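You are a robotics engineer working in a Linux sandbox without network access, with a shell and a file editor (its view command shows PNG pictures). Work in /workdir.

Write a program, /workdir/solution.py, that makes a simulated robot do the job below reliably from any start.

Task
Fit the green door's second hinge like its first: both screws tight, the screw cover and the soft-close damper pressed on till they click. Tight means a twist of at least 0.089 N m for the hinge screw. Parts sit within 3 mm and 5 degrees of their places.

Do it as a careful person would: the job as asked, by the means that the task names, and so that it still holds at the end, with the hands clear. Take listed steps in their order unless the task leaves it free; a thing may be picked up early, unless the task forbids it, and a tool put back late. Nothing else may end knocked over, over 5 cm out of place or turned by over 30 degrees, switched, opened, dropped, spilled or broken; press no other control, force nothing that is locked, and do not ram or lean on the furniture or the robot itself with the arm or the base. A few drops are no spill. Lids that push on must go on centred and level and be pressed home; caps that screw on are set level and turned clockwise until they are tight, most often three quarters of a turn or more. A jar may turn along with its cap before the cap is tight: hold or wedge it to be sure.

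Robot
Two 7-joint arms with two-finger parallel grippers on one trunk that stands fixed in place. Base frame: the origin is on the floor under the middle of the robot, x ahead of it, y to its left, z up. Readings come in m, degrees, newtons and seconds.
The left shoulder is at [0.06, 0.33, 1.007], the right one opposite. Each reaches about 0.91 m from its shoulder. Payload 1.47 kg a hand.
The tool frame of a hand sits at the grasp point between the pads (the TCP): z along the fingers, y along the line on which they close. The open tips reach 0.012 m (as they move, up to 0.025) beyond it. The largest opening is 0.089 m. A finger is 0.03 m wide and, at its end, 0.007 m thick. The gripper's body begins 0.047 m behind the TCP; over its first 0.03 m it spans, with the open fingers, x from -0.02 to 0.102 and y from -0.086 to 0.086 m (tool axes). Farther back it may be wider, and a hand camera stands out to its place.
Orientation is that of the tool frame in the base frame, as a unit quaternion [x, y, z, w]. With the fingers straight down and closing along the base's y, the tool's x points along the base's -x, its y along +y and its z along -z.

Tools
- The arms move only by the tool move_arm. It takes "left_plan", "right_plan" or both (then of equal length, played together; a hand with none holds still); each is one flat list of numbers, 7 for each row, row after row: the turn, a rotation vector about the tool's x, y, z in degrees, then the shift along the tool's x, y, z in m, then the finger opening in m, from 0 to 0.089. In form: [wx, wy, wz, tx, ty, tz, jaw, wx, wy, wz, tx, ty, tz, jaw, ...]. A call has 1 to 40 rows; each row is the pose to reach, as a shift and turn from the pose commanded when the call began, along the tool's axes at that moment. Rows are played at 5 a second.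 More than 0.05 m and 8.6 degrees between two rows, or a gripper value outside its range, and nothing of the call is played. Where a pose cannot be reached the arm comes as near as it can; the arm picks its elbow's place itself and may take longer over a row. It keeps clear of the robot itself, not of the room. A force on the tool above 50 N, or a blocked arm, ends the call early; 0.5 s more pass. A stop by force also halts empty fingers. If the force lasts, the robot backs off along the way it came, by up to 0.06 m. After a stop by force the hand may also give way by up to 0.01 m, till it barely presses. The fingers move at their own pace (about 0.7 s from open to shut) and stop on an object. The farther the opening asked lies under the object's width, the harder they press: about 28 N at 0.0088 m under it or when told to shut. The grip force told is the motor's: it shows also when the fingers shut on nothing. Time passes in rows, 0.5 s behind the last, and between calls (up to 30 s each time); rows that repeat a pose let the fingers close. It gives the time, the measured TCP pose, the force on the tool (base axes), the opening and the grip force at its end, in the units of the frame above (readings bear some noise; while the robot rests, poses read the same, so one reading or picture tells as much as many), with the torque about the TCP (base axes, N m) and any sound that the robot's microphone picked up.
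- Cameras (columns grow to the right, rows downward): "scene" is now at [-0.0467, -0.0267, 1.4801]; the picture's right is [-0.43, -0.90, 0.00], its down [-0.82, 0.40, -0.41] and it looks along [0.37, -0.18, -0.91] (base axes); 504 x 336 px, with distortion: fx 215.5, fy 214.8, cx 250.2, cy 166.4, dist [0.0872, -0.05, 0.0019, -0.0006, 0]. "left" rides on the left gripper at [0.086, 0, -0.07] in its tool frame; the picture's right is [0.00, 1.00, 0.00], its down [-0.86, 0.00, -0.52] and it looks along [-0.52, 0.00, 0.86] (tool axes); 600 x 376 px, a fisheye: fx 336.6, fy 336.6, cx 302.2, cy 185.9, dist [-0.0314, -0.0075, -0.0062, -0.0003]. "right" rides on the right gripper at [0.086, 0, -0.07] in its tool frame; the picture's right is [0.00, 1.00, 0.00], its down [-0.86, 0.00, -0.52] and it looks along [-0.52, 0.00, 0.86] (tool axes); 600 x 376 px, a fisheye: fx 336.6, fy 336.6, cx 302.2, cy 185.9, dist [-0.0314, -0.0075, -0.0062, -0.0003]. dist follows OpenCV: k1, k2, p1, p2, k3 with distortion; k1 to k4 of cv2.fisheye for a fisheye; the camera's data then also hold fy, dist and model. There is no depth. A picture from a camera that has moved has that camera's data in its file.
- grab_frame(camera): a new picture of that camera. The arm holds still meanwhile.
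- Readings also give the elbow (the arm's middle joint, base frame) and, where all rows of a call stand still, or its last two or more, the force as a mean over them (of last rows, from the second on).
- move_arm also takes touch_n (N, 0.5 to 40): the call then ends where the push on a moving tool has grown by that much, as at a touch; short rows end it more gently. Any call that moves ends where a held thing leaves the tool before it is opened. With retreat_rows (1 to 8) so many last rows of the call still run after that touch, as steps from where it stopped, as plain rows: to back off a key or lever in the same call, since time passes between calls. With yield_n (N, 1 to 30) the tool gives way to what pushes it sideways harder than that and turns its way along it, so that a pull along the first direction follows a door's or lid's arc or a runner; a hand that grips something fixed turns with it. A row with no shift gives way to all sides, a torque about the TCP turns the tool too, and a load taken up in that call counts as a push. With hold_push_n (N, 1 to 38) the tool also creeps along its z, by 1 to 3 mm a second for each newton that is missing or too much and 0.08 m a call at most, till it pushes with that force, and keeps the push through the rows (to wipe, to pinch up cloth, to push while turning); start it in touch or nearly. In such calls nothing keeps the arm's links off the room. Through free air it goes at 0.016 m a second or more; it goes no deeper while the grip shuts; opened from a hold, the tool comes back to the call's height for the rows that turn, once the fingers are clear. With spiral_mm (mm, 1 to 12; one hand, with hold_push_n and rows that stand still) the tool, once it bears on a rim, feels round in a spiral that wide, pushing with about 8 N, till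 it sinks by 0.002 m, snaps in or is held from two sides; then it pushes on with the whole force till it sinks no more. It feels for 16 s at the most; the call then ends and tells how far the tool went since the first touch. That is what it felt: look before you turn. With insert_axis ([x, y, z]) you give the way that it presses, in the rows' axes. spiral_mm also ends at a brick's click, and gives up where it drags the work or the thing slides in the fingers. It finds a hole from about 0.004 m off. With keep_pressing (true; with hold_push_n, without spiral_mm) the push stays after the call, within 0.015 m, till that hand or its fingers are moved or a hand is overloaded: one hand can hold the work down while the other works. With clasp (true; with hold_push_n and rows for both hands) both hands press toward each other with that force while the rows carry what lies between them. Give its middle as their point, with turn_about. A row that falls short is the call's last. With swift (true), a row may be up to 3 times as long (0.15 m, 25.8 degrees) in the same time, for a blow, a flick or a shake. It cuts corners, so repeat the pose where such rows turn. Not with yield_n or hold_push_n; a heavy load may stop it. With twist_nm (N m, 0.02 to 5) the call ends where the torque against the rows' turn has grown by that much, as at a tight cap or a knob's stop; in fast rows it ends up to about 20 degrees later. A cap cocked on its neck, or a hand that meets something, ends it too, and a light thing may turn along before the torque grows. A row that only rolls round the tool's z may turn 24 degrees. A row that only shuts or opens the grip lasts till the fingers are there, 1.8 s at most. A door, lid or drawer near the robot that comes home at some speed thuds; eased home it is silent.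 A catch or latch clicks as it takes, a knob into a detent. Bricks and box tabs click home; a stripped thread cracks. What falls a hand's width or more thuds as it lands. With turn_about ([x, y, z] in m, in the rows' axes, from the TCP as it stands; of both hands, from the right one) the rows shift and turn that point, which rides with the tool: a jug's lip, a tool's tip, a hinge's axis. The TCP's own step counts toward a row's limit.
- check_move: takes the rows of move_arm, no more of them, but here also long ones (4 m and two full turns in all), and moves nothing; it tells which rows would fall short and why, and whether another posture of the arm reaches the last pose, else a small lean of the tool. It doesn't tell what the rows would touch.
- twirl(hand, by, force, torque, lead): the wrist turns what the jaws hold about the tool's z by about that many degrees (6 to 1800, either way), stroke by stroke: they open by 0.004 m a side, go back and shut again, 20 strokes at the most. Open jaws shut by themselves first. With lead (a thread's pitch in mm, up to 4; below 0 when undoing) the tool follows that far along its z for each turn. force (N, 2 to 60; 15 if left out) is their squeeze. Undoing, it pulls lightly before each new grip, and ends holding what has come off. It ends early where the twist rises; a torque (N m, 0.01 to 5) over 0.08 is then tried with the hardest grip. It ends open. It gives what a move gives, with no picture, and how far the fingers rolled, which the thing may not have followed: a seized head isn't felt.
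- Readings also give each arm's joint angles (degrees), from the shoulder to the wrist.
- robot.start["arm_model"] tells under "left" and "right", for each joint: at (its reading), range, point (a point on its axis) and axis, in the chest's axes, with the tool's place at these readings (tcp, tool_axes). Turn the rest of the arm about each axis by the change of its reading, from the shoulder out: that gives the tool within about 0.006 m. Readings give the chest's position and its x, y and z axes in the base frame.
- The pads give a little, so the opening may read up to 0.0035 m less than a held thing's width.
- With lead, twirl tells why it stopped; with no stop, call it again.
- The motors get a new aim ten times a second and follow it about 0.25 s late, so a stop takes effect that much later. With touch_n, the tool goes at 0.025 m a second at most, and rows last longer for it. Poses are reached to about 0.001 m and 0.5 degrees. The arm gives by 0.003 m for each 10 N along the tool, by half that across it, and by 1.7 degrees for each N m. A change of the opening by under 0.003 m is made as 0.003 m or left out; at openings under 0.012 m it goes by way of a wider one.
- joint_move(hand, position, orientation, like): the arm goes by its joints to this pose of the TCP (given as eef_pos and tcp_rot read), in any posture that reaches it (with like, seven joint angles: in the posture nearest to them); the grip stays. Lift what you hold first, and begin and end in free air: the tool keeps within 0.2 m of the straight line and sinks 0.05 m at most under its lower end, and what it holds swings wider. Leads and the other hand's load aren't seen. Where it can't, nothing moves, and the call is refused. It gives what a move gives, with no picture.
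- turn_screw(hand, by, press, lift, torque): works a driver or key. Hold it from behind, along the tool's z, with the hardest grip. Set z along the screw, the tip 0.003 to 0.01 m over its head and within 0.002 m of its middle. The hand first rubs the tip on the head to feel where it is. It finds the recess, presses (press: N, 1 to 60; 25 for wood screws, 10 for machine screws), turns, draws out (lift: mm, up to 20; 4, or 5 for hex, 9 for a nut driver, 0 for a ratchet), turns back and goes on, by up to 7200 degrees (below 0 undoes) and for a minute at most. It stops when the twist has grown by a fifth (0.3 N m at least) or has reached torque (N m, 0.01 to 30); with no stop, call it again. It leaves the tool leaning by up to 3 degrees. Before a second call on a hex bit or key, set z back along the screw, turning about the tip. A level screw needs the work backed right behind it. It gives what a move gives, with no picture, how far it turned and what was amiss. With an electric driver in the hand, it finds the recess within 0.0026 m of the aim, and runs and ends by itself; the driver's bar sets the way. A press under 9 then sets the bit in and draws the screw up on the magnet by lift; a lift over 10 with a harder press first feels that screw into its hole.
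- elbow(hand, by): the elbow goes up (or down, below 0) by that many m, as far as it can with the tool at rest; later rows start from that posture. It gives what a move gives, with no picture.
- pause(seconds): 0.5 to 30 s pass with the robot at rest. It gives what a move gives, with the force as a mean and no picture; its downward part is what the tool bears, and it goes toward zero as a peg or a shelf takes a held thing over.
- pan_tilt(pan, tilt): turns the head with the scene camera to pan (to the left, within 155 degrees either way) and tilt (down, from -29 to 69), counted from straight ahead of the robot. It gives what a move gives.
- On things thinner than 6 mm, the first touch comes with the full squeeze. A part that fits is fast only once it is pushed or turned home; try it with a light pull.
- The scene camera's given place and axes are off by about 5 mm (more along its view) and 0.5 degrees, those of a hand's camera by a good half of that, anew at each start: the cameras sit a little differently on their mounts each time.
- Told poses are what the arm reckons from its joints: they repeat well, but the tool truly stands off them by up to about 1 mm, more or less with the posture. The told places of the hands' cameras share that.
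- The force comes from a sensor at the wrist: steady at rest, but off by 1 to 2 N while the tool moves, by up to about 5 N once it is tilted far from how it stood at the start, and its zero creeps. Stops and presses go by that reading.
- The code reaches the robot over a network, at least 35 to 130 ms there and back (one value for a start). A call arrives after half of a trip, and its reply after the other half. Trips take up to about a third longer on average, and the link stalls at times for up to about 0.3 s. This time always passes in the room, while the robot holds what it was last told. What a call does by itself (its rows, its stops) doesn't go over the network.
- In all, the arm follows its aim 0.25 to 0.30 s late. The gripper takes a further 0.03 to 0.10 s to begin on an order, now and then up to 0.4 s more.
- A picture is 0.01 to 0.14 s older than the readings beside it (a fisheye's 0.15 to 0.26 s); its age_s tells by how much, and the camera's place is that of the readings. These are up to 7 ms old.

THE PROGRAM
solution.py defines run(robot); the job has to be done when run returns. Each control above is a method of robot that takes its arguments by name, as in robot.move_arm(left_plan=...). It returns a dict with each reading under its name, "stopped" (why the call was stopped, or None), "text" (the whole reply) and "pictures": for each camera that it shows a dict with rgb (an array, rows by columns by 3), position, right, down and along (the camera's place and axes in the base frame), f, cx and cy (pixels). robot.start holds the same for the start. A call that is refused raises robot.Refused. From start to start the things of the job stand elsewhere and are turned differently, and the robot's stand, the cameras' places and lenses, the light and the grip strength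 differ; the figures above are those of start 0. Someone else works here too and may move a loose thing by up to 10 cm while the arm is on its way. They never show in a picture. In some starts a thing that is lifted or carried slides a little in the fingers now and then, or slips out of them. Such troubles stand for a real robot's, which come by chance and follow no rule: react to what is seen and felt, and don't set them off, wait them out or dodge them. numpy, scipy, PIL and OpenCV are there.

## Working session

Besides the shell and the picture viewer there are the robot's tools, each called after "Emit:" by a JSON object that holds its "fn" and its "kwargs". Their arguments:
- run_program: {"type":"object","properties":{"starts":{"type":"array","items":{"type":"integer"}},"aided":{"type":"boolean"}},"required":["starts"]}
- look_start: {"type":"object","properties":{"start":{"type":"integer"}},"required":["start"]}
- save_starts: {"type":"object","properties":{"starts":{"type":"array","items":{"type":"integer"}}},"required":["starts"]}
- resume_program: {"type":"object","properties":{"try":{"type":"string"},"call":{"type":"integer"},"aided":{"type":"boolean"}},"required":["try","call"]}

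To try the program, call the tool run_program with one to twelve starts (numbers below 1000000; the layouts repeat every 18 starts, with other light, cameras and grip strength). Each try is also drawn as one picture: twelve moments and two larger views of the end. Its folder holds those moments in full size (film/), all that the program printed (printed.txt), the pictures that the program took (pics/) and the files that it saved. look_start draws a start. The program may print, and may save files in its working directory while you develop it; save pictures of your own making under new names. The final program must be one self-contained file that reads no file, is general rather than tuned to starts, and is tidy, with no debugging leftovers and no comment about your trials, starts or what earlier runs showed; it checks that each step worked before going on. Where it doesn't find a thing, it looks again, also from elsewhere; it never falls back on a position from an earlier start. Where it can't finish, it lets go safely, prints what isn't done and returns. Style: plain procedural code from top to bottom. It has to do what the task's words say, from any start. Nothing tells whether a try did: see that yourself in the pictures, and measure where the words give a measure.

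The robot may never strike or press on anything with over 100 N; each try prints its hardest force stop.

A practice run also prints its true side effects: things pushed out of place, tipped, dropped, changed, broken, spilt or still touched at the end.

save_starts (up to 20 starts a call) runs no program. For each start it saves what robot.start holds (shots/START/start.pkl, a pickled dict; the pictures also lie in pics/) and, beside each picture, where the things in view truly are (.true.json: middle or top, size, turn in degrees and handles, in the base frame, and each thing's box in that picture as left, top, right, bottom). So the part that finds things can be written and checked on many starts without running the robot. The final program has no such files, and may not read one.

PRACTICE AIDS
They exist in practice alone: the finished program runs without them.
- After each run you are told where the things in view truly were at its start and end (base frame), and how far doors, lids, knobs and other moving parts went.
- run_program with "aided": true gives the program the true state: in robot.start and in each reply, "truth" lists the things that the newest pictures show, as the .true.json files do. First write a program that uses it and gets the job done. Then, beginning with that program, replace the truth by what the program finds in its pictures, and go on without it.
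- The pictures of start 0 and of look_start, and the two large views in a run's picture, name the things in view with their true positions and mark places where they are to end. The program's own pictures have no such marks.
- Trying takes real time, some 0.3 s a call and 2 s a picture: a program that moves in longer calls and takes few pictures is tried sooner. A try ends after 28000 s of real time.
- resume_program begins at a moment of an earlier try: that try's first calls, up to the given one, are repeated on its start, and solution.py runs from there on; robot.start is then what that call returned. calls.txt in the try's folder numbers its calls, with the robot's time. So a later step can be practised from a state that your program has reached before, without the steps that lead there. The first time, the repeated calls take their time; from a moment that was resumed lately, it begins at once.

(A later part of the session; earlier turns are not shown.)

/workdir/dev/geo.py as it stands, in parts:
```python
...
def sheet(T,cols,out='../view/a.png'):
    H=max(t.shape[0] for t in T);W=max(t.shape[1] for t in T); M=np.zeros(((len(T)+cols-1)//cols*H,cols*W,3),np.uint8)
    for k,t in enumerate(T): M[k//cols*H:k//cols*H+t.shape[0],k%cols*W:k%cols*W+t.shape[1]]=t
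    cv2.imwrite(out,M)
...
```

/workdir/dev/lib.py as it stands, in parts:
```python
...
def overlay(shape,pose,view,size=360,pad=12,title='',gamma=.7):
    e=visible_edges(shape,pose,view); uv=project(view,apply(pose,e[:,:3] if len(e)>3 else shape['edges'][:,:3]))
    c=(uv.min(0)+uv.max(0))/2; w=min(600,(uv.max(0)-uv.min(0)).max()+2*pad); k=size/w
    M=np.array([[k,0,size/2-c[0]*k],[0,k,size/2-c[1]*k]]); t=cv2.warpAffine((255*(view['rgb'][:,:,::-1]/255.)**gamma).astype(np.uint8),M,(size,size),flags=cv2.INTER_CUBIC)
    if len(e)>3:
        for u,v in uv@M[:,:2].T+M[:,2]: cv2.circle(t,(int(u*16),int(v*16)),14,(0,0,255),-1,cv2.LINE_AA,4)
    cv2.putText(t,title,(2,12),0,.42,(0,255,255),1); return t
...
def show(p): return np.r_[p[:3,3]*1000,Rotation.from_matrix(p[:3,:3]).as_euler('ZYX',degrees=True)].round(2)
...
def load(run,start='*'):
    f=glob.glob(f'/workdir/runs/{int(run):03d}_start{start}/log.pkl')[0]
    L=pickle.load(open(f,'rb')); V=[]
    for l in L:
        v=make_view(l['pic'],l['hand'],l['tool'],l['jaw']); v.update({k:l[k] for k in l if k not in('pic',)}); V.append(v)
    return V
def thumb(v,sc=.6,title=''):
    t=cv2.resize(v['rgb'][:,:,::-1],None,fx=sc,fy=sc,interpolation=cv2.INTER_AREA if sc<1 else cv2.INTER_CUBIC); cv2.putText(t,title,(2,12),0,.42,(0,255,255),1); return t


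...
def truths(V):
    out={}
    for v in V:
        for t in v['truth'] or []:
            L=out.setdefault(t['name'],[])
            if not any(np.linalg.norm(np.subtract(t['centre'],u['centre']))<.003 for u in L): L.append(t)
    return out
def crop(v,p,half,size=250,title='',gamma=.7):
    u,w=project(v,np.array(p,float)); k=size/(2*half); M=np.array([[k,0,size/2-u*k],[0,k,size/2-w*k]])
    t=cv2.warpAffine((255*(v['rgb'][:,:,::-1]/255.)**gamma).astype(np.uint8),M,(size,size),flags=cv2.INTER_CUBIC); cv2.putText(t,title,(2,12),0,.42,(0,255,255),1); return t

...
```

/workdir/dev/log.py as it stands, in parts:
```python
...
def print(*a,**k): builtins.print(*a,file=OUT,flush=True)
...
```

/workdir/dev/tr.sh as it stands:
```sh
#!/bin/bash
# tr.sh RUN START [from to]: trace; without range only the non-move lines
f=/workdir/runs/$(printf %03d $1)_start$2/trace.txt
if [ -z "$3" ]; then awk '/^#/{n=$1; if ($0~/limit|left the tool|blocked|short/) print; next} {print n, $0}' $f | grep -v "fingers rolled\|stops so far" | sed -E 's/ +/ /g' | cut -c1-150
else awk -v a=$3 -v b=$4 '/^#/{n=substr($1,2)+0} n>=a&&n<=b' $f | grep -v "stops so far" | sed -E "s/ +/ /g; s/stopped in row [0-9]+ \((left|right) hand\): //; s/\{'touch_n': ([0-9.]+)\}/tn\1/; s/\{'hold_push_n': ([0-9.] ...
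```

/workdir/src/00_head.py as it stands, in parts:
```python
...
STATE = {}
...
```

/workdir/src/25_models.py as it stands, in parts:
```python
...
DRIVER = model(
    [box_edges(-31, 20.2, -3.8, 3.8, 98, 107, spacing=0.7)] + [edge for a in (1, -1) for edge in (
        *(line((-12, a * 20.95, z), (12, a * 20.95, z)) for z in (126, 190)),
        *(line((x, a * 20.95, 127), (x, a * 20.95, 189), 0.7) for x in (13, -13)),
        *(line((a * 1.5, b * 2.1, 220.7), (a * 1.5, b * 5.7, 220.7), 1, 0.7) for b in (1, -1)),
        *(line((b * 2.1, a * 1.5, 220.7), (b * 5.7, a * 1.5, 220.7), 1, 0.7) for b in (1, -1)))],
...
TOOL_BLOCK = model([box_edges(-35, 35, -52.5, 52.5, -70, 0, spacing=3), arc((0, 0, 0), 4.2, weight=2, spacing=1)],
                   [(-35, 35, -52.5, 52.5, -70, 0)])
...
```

View /workdir/view/a.png

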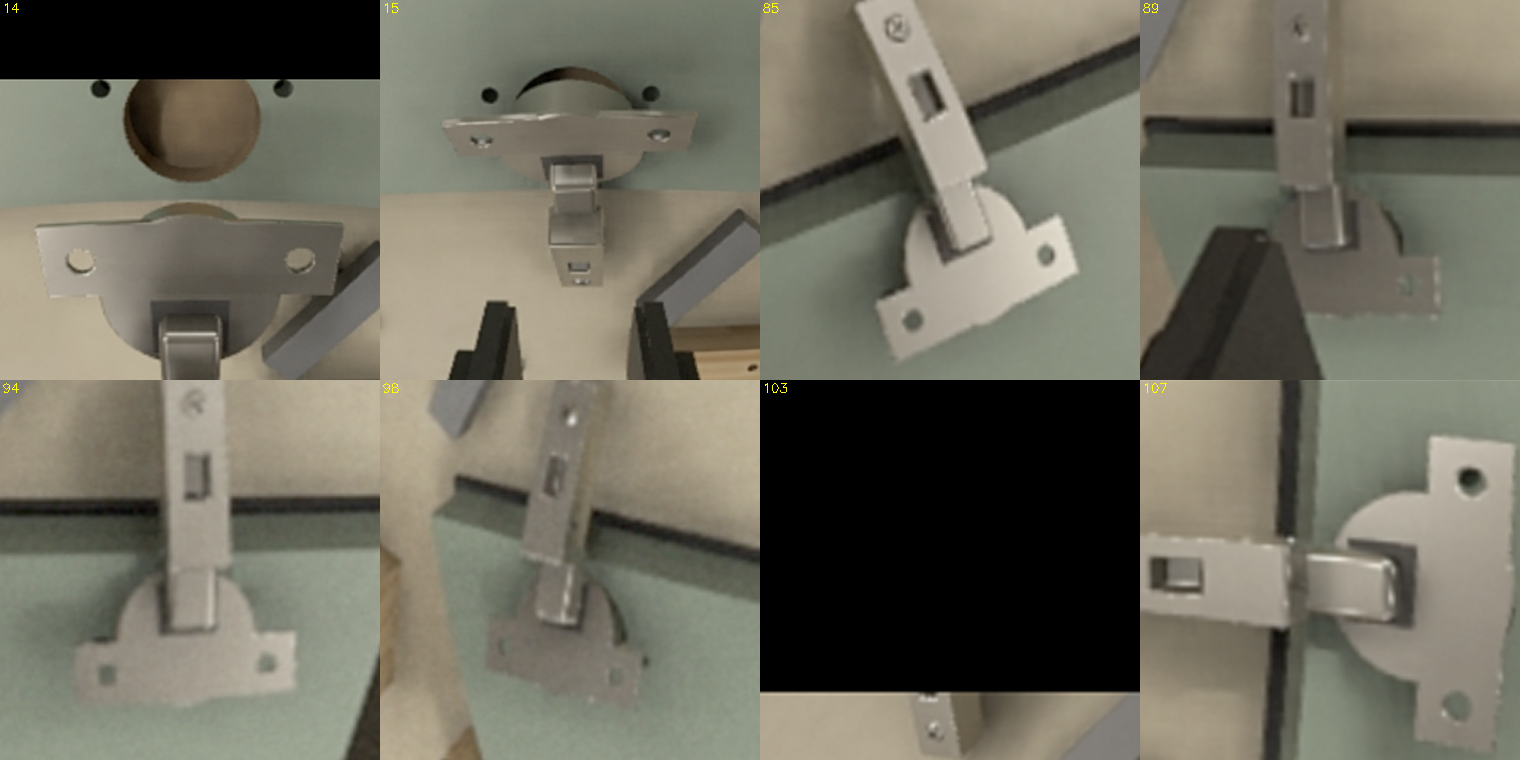

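```bash
cd /workdir/dev; ./tr.sh 43 12 | grep -i "cover\|step" | cut -c1-130 | head -24; cat > a1.py <<'E'
from lib import *
ims=[]
V=load(43,12)
for v in V[-4:-2]:
    STATE.update(v['state']); ims.append(crop(v,[.33,-.067,.745],150,380,str(v['call'])))
for n,p in V[-1]['state']['things'].items(): print(n,show(p))
V=load(43,5)
for v in [V[-1],V[-5],V[-12],V[-14]]:
    STATE.update(v['state']); ims.append(crop(v,[.299,.111,.748],90,380,str(v['call'])))
print([t for t in V[-1]['truth'] if 'cover' in t['name']])
V=load(43,30)
v=V[-1]; STATE.update(v['state']); v['held']=[STATE['held']['right']]; ims.append(overlay(TOOL_BLOCK,STATE['things']['tool block'],v,380)); ims.append(thumb(v,.63))
sheet(ims,4)
E
python3 a1.py
```

```text
 == step 0 find the things at call 0
#68 found cover 0.56 [ 256.36 -164.01 740.22 156.88 -0.03 0.04]
#120 == step 1 clear the hinge's place at call 120
#120 == step 2 seat the hinge at call 120
#150 found cover 0.45 0.45 0.14 [ 256.32 -163.66 740.63 156.82 -0.15 0.09]
#184 == step 2 seat the hinge at call 184
#205 == step 3 start the first screw at call 205
#251 == step 4 start the second screw at call 251
#309 == step 5 tighten the first screw at call 309
#325 == step 6 tighten the second screw at call 325
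#333 == step 7 put the driver back at call 333
#340 == step 8 press the cover on at call 340
#345 cover seen 0.66 [ 254.66 -164.98 740.66 156. -0.13 0.06]
#347 cover seen 0.65 [ 255.24 -164.28 740.55 156.34 -0.12 0.18]
#360 cover seen 0.81 [ 266.02 -64.97 740.32 -149.85 -0.07 0.1 ]
#362 cover seen 0.25 [314.66 -67.25 740.21 29.23 0.03 -0.03]
#379 found cover 0.0 0.16 0.17 0.16 0.59 [316.73 -67.44 738.73 33.11 -0.04 0.06]
#379 press the cover on: there is no room to take the cover
#398 found cover 0.5 0.14 0.12 0.12 0.49 0.22 [317.25 -66.85 738.34 33.15 0. 0.11]
#398 == step 8 press the cover on at call 398
#398 press the cover on: there is no room to take the cover
#417 found cover 0.6 0.13 0.13 0.14 [317.1 -67.6 737.84 33.15 0.08 0.15]
#417 == step 8 press the cover on at call 417
#417 press the cover on: there is no room to take the cover
door [ 414.78 -105.38  762.07    0.07   -0.01    0.03]
fittings [ 414.78 -105.38  762.07    0.07   -0.01    0.03]
keep off [ 414.78 -105.38  762.07    0.07   -0.01    0.03]
tool block [ 510.07 -295.01  809.07   29.64    0.07   -0.11]
rack [ 290.57 -170.29  756.05    0.09    0.35    0.07]
cup block [ 365.49 -280.14  757.85   -0.01    0.     -0.22]
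hinge [ 414.78 -105.38  762.07    0.07   -0.01    0.03]
first screw [ 424.47 -127.02  765.3    79.65   89.08  -20.16]
second screw [424.46 -82.18 764.58  35.71  89.53 -63.78]
driver [ 509.47 -295.55  746.89   29.53   -0.21   -0.08]
[{'name': 'hinge screw cover', 'centre': [0.299, 0.111, 0.748], 'size': [0.062, 0.017, 0.01], 'yaw': 136.0, 'tilt': 90, 'foot_top_z': [0.74, 0.757]}]
```

View /workdir/view/a.png

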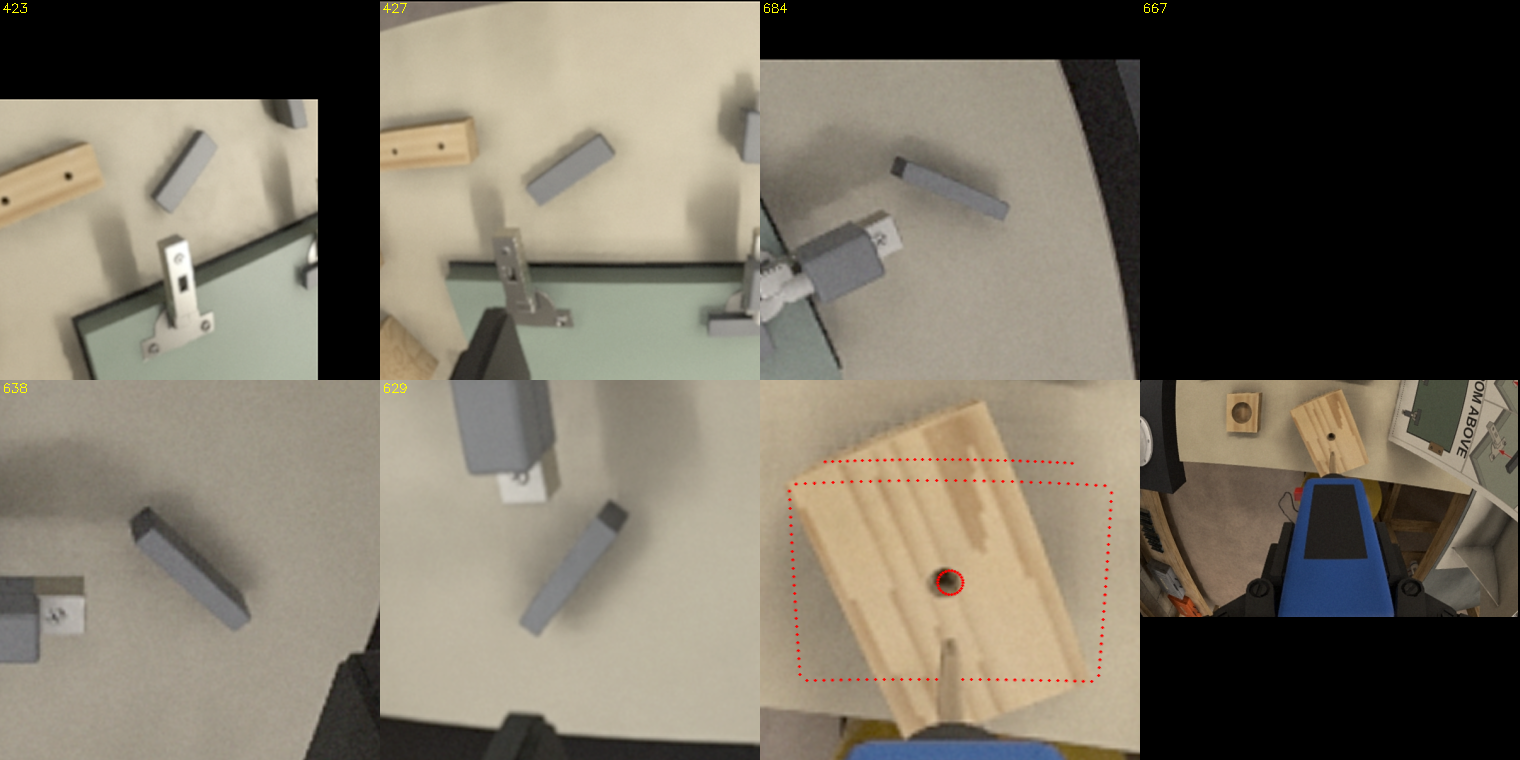

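```bash
cd /workdir/dev; for s in 4 5 9 11 12 26 27 29 30 33; do ./tr.sh 43 $s | grep "^#[0-9]* driver" | head -2 | cut -c1-150; done; cat > a1.py <<'E'
from lib import *
ims=[]
V=load(43,30)
print({k:v for k,v in truths(V).items() if 'driv' in k or 'tool' in k or 'block' in k})
st=V[-1]['state']; STATE.update(st)
D=V[9]['state']['things']['driver']; print(show(D))
for v in V[4:8]:
    ims.append(overlay(DRIVER,D,v,380,40))
sheet(ims,4)
E
python3 a1.py
```

```text
#26 driver 0.71 [0.6154 0. ] [ 487.12 -223.83 745.71 -13.09 -0.63 -0.01] [ 486.35 -223.56 809.25 -13.23 0.01 -0.06]
#265 driver 0.861744174298163 [ 486.81 -223.75 745.98 -13.61 -0.55 0.1 ]
#26 driver 0.72 [0.7179 0. ] [ 502.44 -256.35 746. -1.84 -0.46 -0.02] [ 502.46 -256.36 809.05 -1.26 -0.03 -0.09]
#216 driver 0.9155977554270872 [ 502.46 -255.94 745.84 -1.55 -0.36 0.04]
#27 driver 0.75 [0.6154 0. ] [ 493.85 -276.41 746.24 -1.61 -0.36 -0.18] [ 493.66 -275.48 810.4 -1.07 0. -0.06]
#251 driver 0.8815934726324836 [ 493.94 -275.48 746.16 -1.24 -0.2 0.04]
#26 driver 0.73 [0.5641 0. ] [ 483.91 -252.03 745.74 8.05 -0.34 0.05] [ 484.33 -252.02 809.33 8.34 -0.01 -0.05]
#52 driver 0.64 [0.5428 0. ] [ 510.54 -295.01 745.45 29.57 -0.59 -0.06] [ 510.07 -295.01 809.07 29.64 0.07 -0.11]
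#313 driver 0.8433419489755511 [ 509.65 -294.99 745.48 29.73 -0.47 0. ]
#28 driver 0.78 [0.7692 0. ] [ 495.71 -332.09 745.6 -22.91 -0.4 -0.03] [ 495.82 -332.08 808.85 -22.49 -0.07 -0.06]
#27 driver 0.71 [0.6154 0. ] [ 493.2 -276.67 745.42 -1.47 -0.34 -0.31] [ 493.23 -275.65 809.37 -0.81 0.03 -0.07]
#600 driver 0.8473089905443436 [ 493.37 -276.3 745.38 -1.08 -0.19 -0.17]
#26 driver 0.78 [0.5641 0. ] [ 484.13 -251.74 746.24 8.34 -0.33 -0.05] [ 484.39 -251.4 810.38 8.47 -0.03 -0.09]
#168 driver 0.8845400162247421 [ 484.41 -251.31 746.37 8.35 -0.33 0.1 ]
#27 driver 0.4 [0. 0.] [ 512.01 -297.46 744.74 110.46 0.21 -0.25] [ 510.1 -295.09 809.61 97.46 -0.01 0.01]
#239 driver 0.5706305442437805 [ 512.08 -298.38 744.77 120.26 0.84 -0.53]
#27 driver 0.75 [0.7273 0. ] [ 557.01 -279.96 745.89 2.18 -0.31 -0.09] [ 557.29 -279.58 809.82 2.34 -0.01 -0.01]
#216 driver 0.8954181210116309 [ 557.39 -279.78 745.9 2.4 -0.28 -0.07]
{'electric cross screwdriver': [{'name': 'electric cross screwdriver', 'centre': [0.508, -0.296, 0.899], 'size': [0.042, 0.042, 0.134], 'yaw': -60.0, 'tilt': 0, 'foot_top_z': [0.832, 0.966]}, {'name': 'electric cross screwdriver', 'centre': [0.425, -0.127, 0.953], 'size': [0.042, 0.042, 0.134], 'yaw': 180.0, 'tilt': 1, 'foot_top_z': [0.886, 1.021]}, {'name': 'electric cross screwdriver', 'centre': [0.422, -0.083, 0.953], 'size': [0.042, 0.042, 0.134], 'yaw': -179.0, 'tilt': 1, 'foot_top_z': [0.885, 1.02]}, {'name': 'electric cross screwdriver', 'centre': [0.512, -0.31, 0.978], 'size': [0.042, 0.042, 0.134], 'yaw': -82.0, 'tilt': 1, 'foot_top_z': [0.911, 1.045]}], 'way bar (green end pushed in: it drives in; red: o': [{'name': 'way bar (green end pushed in: it drives in; red: o', 'centre': [0.504, -0.298, 0.848], 'moves': 'slides', 'axis': [-0.87, -0.5, -0.01], 'now':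 0.005, 'shut_open': [-0.005, 0.005]}, {'name': 'way bar (green end pushed in: it drives in; red: o', 'centre': [0.425, -0.122, 0.903], 'moves': 'slides', 'axis': [0.0, 1.0, 0.01], 'now': 0.005, 'shut_open': [-0.005, 0.005]}, {'name': 'way bar (green end pushed in: it drives in; red: o', 'centre': [0.423, -0.078, 0.902], 'moves': 'slides', 'axis': [-0.01, 1.0, 0.0], 'now': 0.005, 'shut_open': [-0.005, 0.005]}, {'name': 'way bar (green end pushed in: it drives in; red: o', 'centre': [0.508, -0.31, 0.928], 'moves': 'slides', 'axis': [-0.99, -0.13, -0.01], 'now': 0.005, 'shut_open': [-0.005, 0.005]}], 'electric cross screwdriver shaft': [{'name': 'electric cross screwdriver shaft', 'centre': [0.509, -0.295, 0.795], 'moves': 'turns', 'axis': [-0.01, 0.0, 1.0], 'pivot': [0.509, -0.295, 0.746], 'now': 0.0, 'shut_open': [0.0, 360.0]}, {'name': 'electric cross screwdriver shaft', 'centre': [0.426, -0.126, 0.85], 'moves': 'turns', 'axis': [-0.01, -0.01, 1.0], 'pivot': [0.427, -0.126, 0.8], 'now': -0.0, 'shut_open': [0.0, 360.0]}, {'name': 'electric cross screwdriver shaft', 'centre': [0.423, -0.083, 0.849], 'moves': 'turns', 'axis': [-0.01, 0.0, 1.0], 'pivot': [0.424, -0.082, 0.8], 'now': -1427.3, 'shut_open': [0.0, 360.0]}, {'name': 'electric cross screwdriver shaft', 'centre': [0.513, -0.309, 0.874], 'moves': 'turns', 'axis': [0.0, -0.01, 1.0], 'pivot': [0.513, -0.309, 0.825], 'now': -2823.2, 'shut_open': [0.0, 360.0]}], 'tool block': [{'name': 'tool block', 'centre': [0.509, -0.295, 0.775], 'size': [0.105, 0.07, 0.07], 'yaw': -60.0, 'tilt': 0, 'foot_top_z': [0.74, 0.81]}]}
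[ 512.01 -297.46  744.74  110.46    0.21   -0.25]
```

View /workdir/view/a.png

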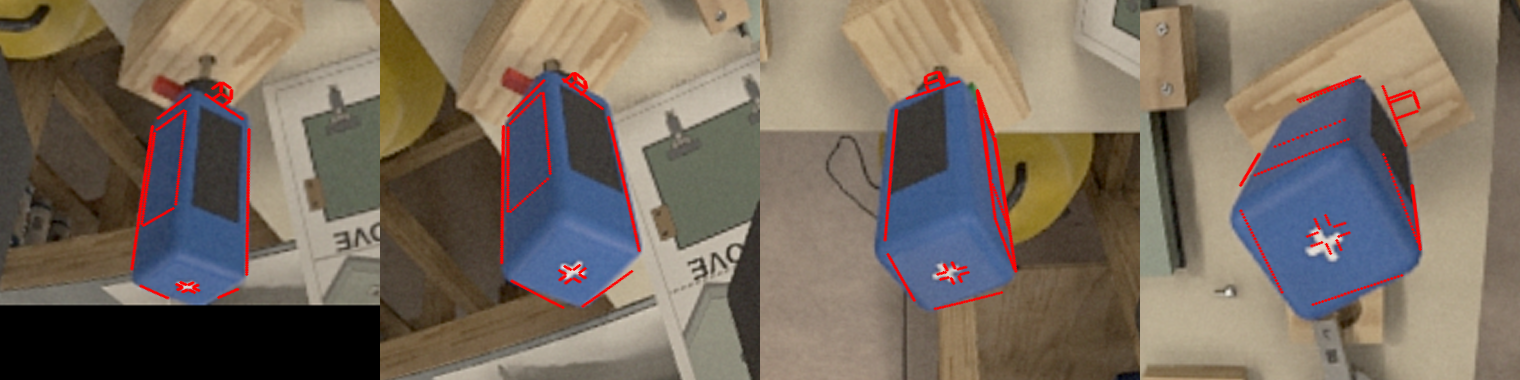

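```bash
cd /workdir
cp -r src dev/src_043; cat dev/ed.py dev/mk.py dev/st.py dev/x_rec.py
sed -i -E 's/^(\s*)print\((.*)$/\1trace(\2/; s/^(\s*)say\(/\1print(/' src/*.py; sed -i 's/trace(setback)/print(setback)/' src/50_world.py; grep -n "print(" src/*.py
```

```text
def sub(p,*pairs):
    p='/workdir/src/'+p; s=open(p).read()
    for a,b in pairs:
        assert s.count(a)==1,(p,a,s.count(a)); s=s.replace(a,b)
    open(p,'w').write(s)
def cut(p,a,b,new):
    p='/workdir/src/'+p; s=open(p).read(); i=s.index(a); j=s.index(b,i) if b else len(s); open(p,'w').write(s[:i]+new+s[j:])
"""mk.py [RUN CALL] [last=N] [step=K] [start=S] [ex=file]: dev build"""
import sys,glob,pickle,base64,py_compile
a=[x for x in sys.argv[1:] if '=' not in x]; o=dict(x.split('=') for x in sys.argv[1:] if '=' in x)
s=''.join(open(f).read() for f in sorted(glob.glob('/workdir/src/*.py')))+open('/workdir/dev/log.py').read()
if a:
    f=glob.glob('/workdir/runs/%03d_start%s/states.pkl'%(int(a[0]),o.get('start','*')))[0]; st=pickle.load(open(f,'rb'))[int(a[1])]
    if 'step' in o: st['step']=int(o['step'])
    s+='RESUME=%r\n'%base64.b64encode(pickle.dumps((int(a[1]),st))).decode(); print(f,'step',st.get('step'))
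if 'last' in o: s+='LAST=%s\n'%o['last']
if 'ex' in o: s+=open('/workdir/dev/'+o['ex']).read()
open('/workdir/solution.py','w').write(s); py_compile.compile('/workdir/solution.py',doraise=True)
"""st.py RUN [starts]: one line of key figures per start"""
import sys,glob,re
import numpy as np
for f in sorted(glob.glob('/workdir/runs/%03d_start*/trace.txt'%int(sys.argv[1])),key=lambda f:int(re.search(r'start(\d+)',f)[1])):
    s=re.search(r'start(\d+)',f)[1]
    if sys.argv[2:] and s not in sys.argv[2:]: continue
    out=[];pk=[];ex=9;fm=0
    for l in open(f):
        w=l.split()
        if not w: continue
        if pk and w[0] not in('peck',) and not l.startswith(('#',' ')): out.append('pk%d(%s)'%(len(pk),pk[-1])); pk=[]
        m=re.search(r' e\[\s*(-?\d+)\s+(-?\d+)',l)
        if m and int(m[2])<0 and int(m[2])>-30: ex=min(ex,int(m[1]))
        if l.startswith('== step'): out.append('|%s'%w[2])
        elif w[0]=='peck': pk.append(w[3])
        elif w[0]=='pull': out.append('pull%.1f'%float(w[1]))
        elif w[0]=='tip': out.append('tip%.1f'%(float(w[1])*1000))
        elif l.startswith('first touch'): out.append('SPIRAL%.1f'%(float(w[2])*1000))
        elif w[0]=='rests': out.append('rest%.1f'%(float(w[1])*1000))
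        elif w[0]=='twist': out.append('tw%.2f'%float(w[1]))
        elif w[0]=='held':
            sh=float(re.search(r' (\d\.\d+) \[',l)[1]); v=np.array(re.search(r'\[(.*)\]',l)[1].split(),float)
            if sh<.42 or np.abs(v[:3]).max()>1.5: out.append('held(%s %.2f %.1f)'%(w[1],sh,np.abs(v[:3]).max()))
        elif w[0] in('fixed','offered','final'):
            sh=float(re.search(r' (\d\.\d+) \[',l)[1])
            if sh<.42: out.append('%s(%s %.2f)'%(w[0],w[1],sh))
        elif 'snap' in l: out.append('snap')
        elif 'thud' in l: out.append('THUD')
        elif 'leant' in l: out.append('LEANT')
        elif 'out of reach' in l and l.startswith(' '): out.append('SHORT')
        elif re.match(r'(start|seat|tighten|put|press|look|find|clear|take) the',l): out.append('!'+l.split(': ',1)[1].strip()[:46]+'!')
        elif l.startswith(('Done','Not done','Traceback')): out.append(l[:8].strip())
    print(s,' '.join(out)[:700],'ex',ex)
def AFTER(robot):
    recover(robot); work(robot,STEPS[STATE['step']:])
src/50_world.py:113:            print(setback)
src/90_run.py:57:                print(f"{title}: {trouble}")
src/90_run.py:70:    print("Not done: " + "; ".join(undone) if undone else "Done: the hinge is fitted.")
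```

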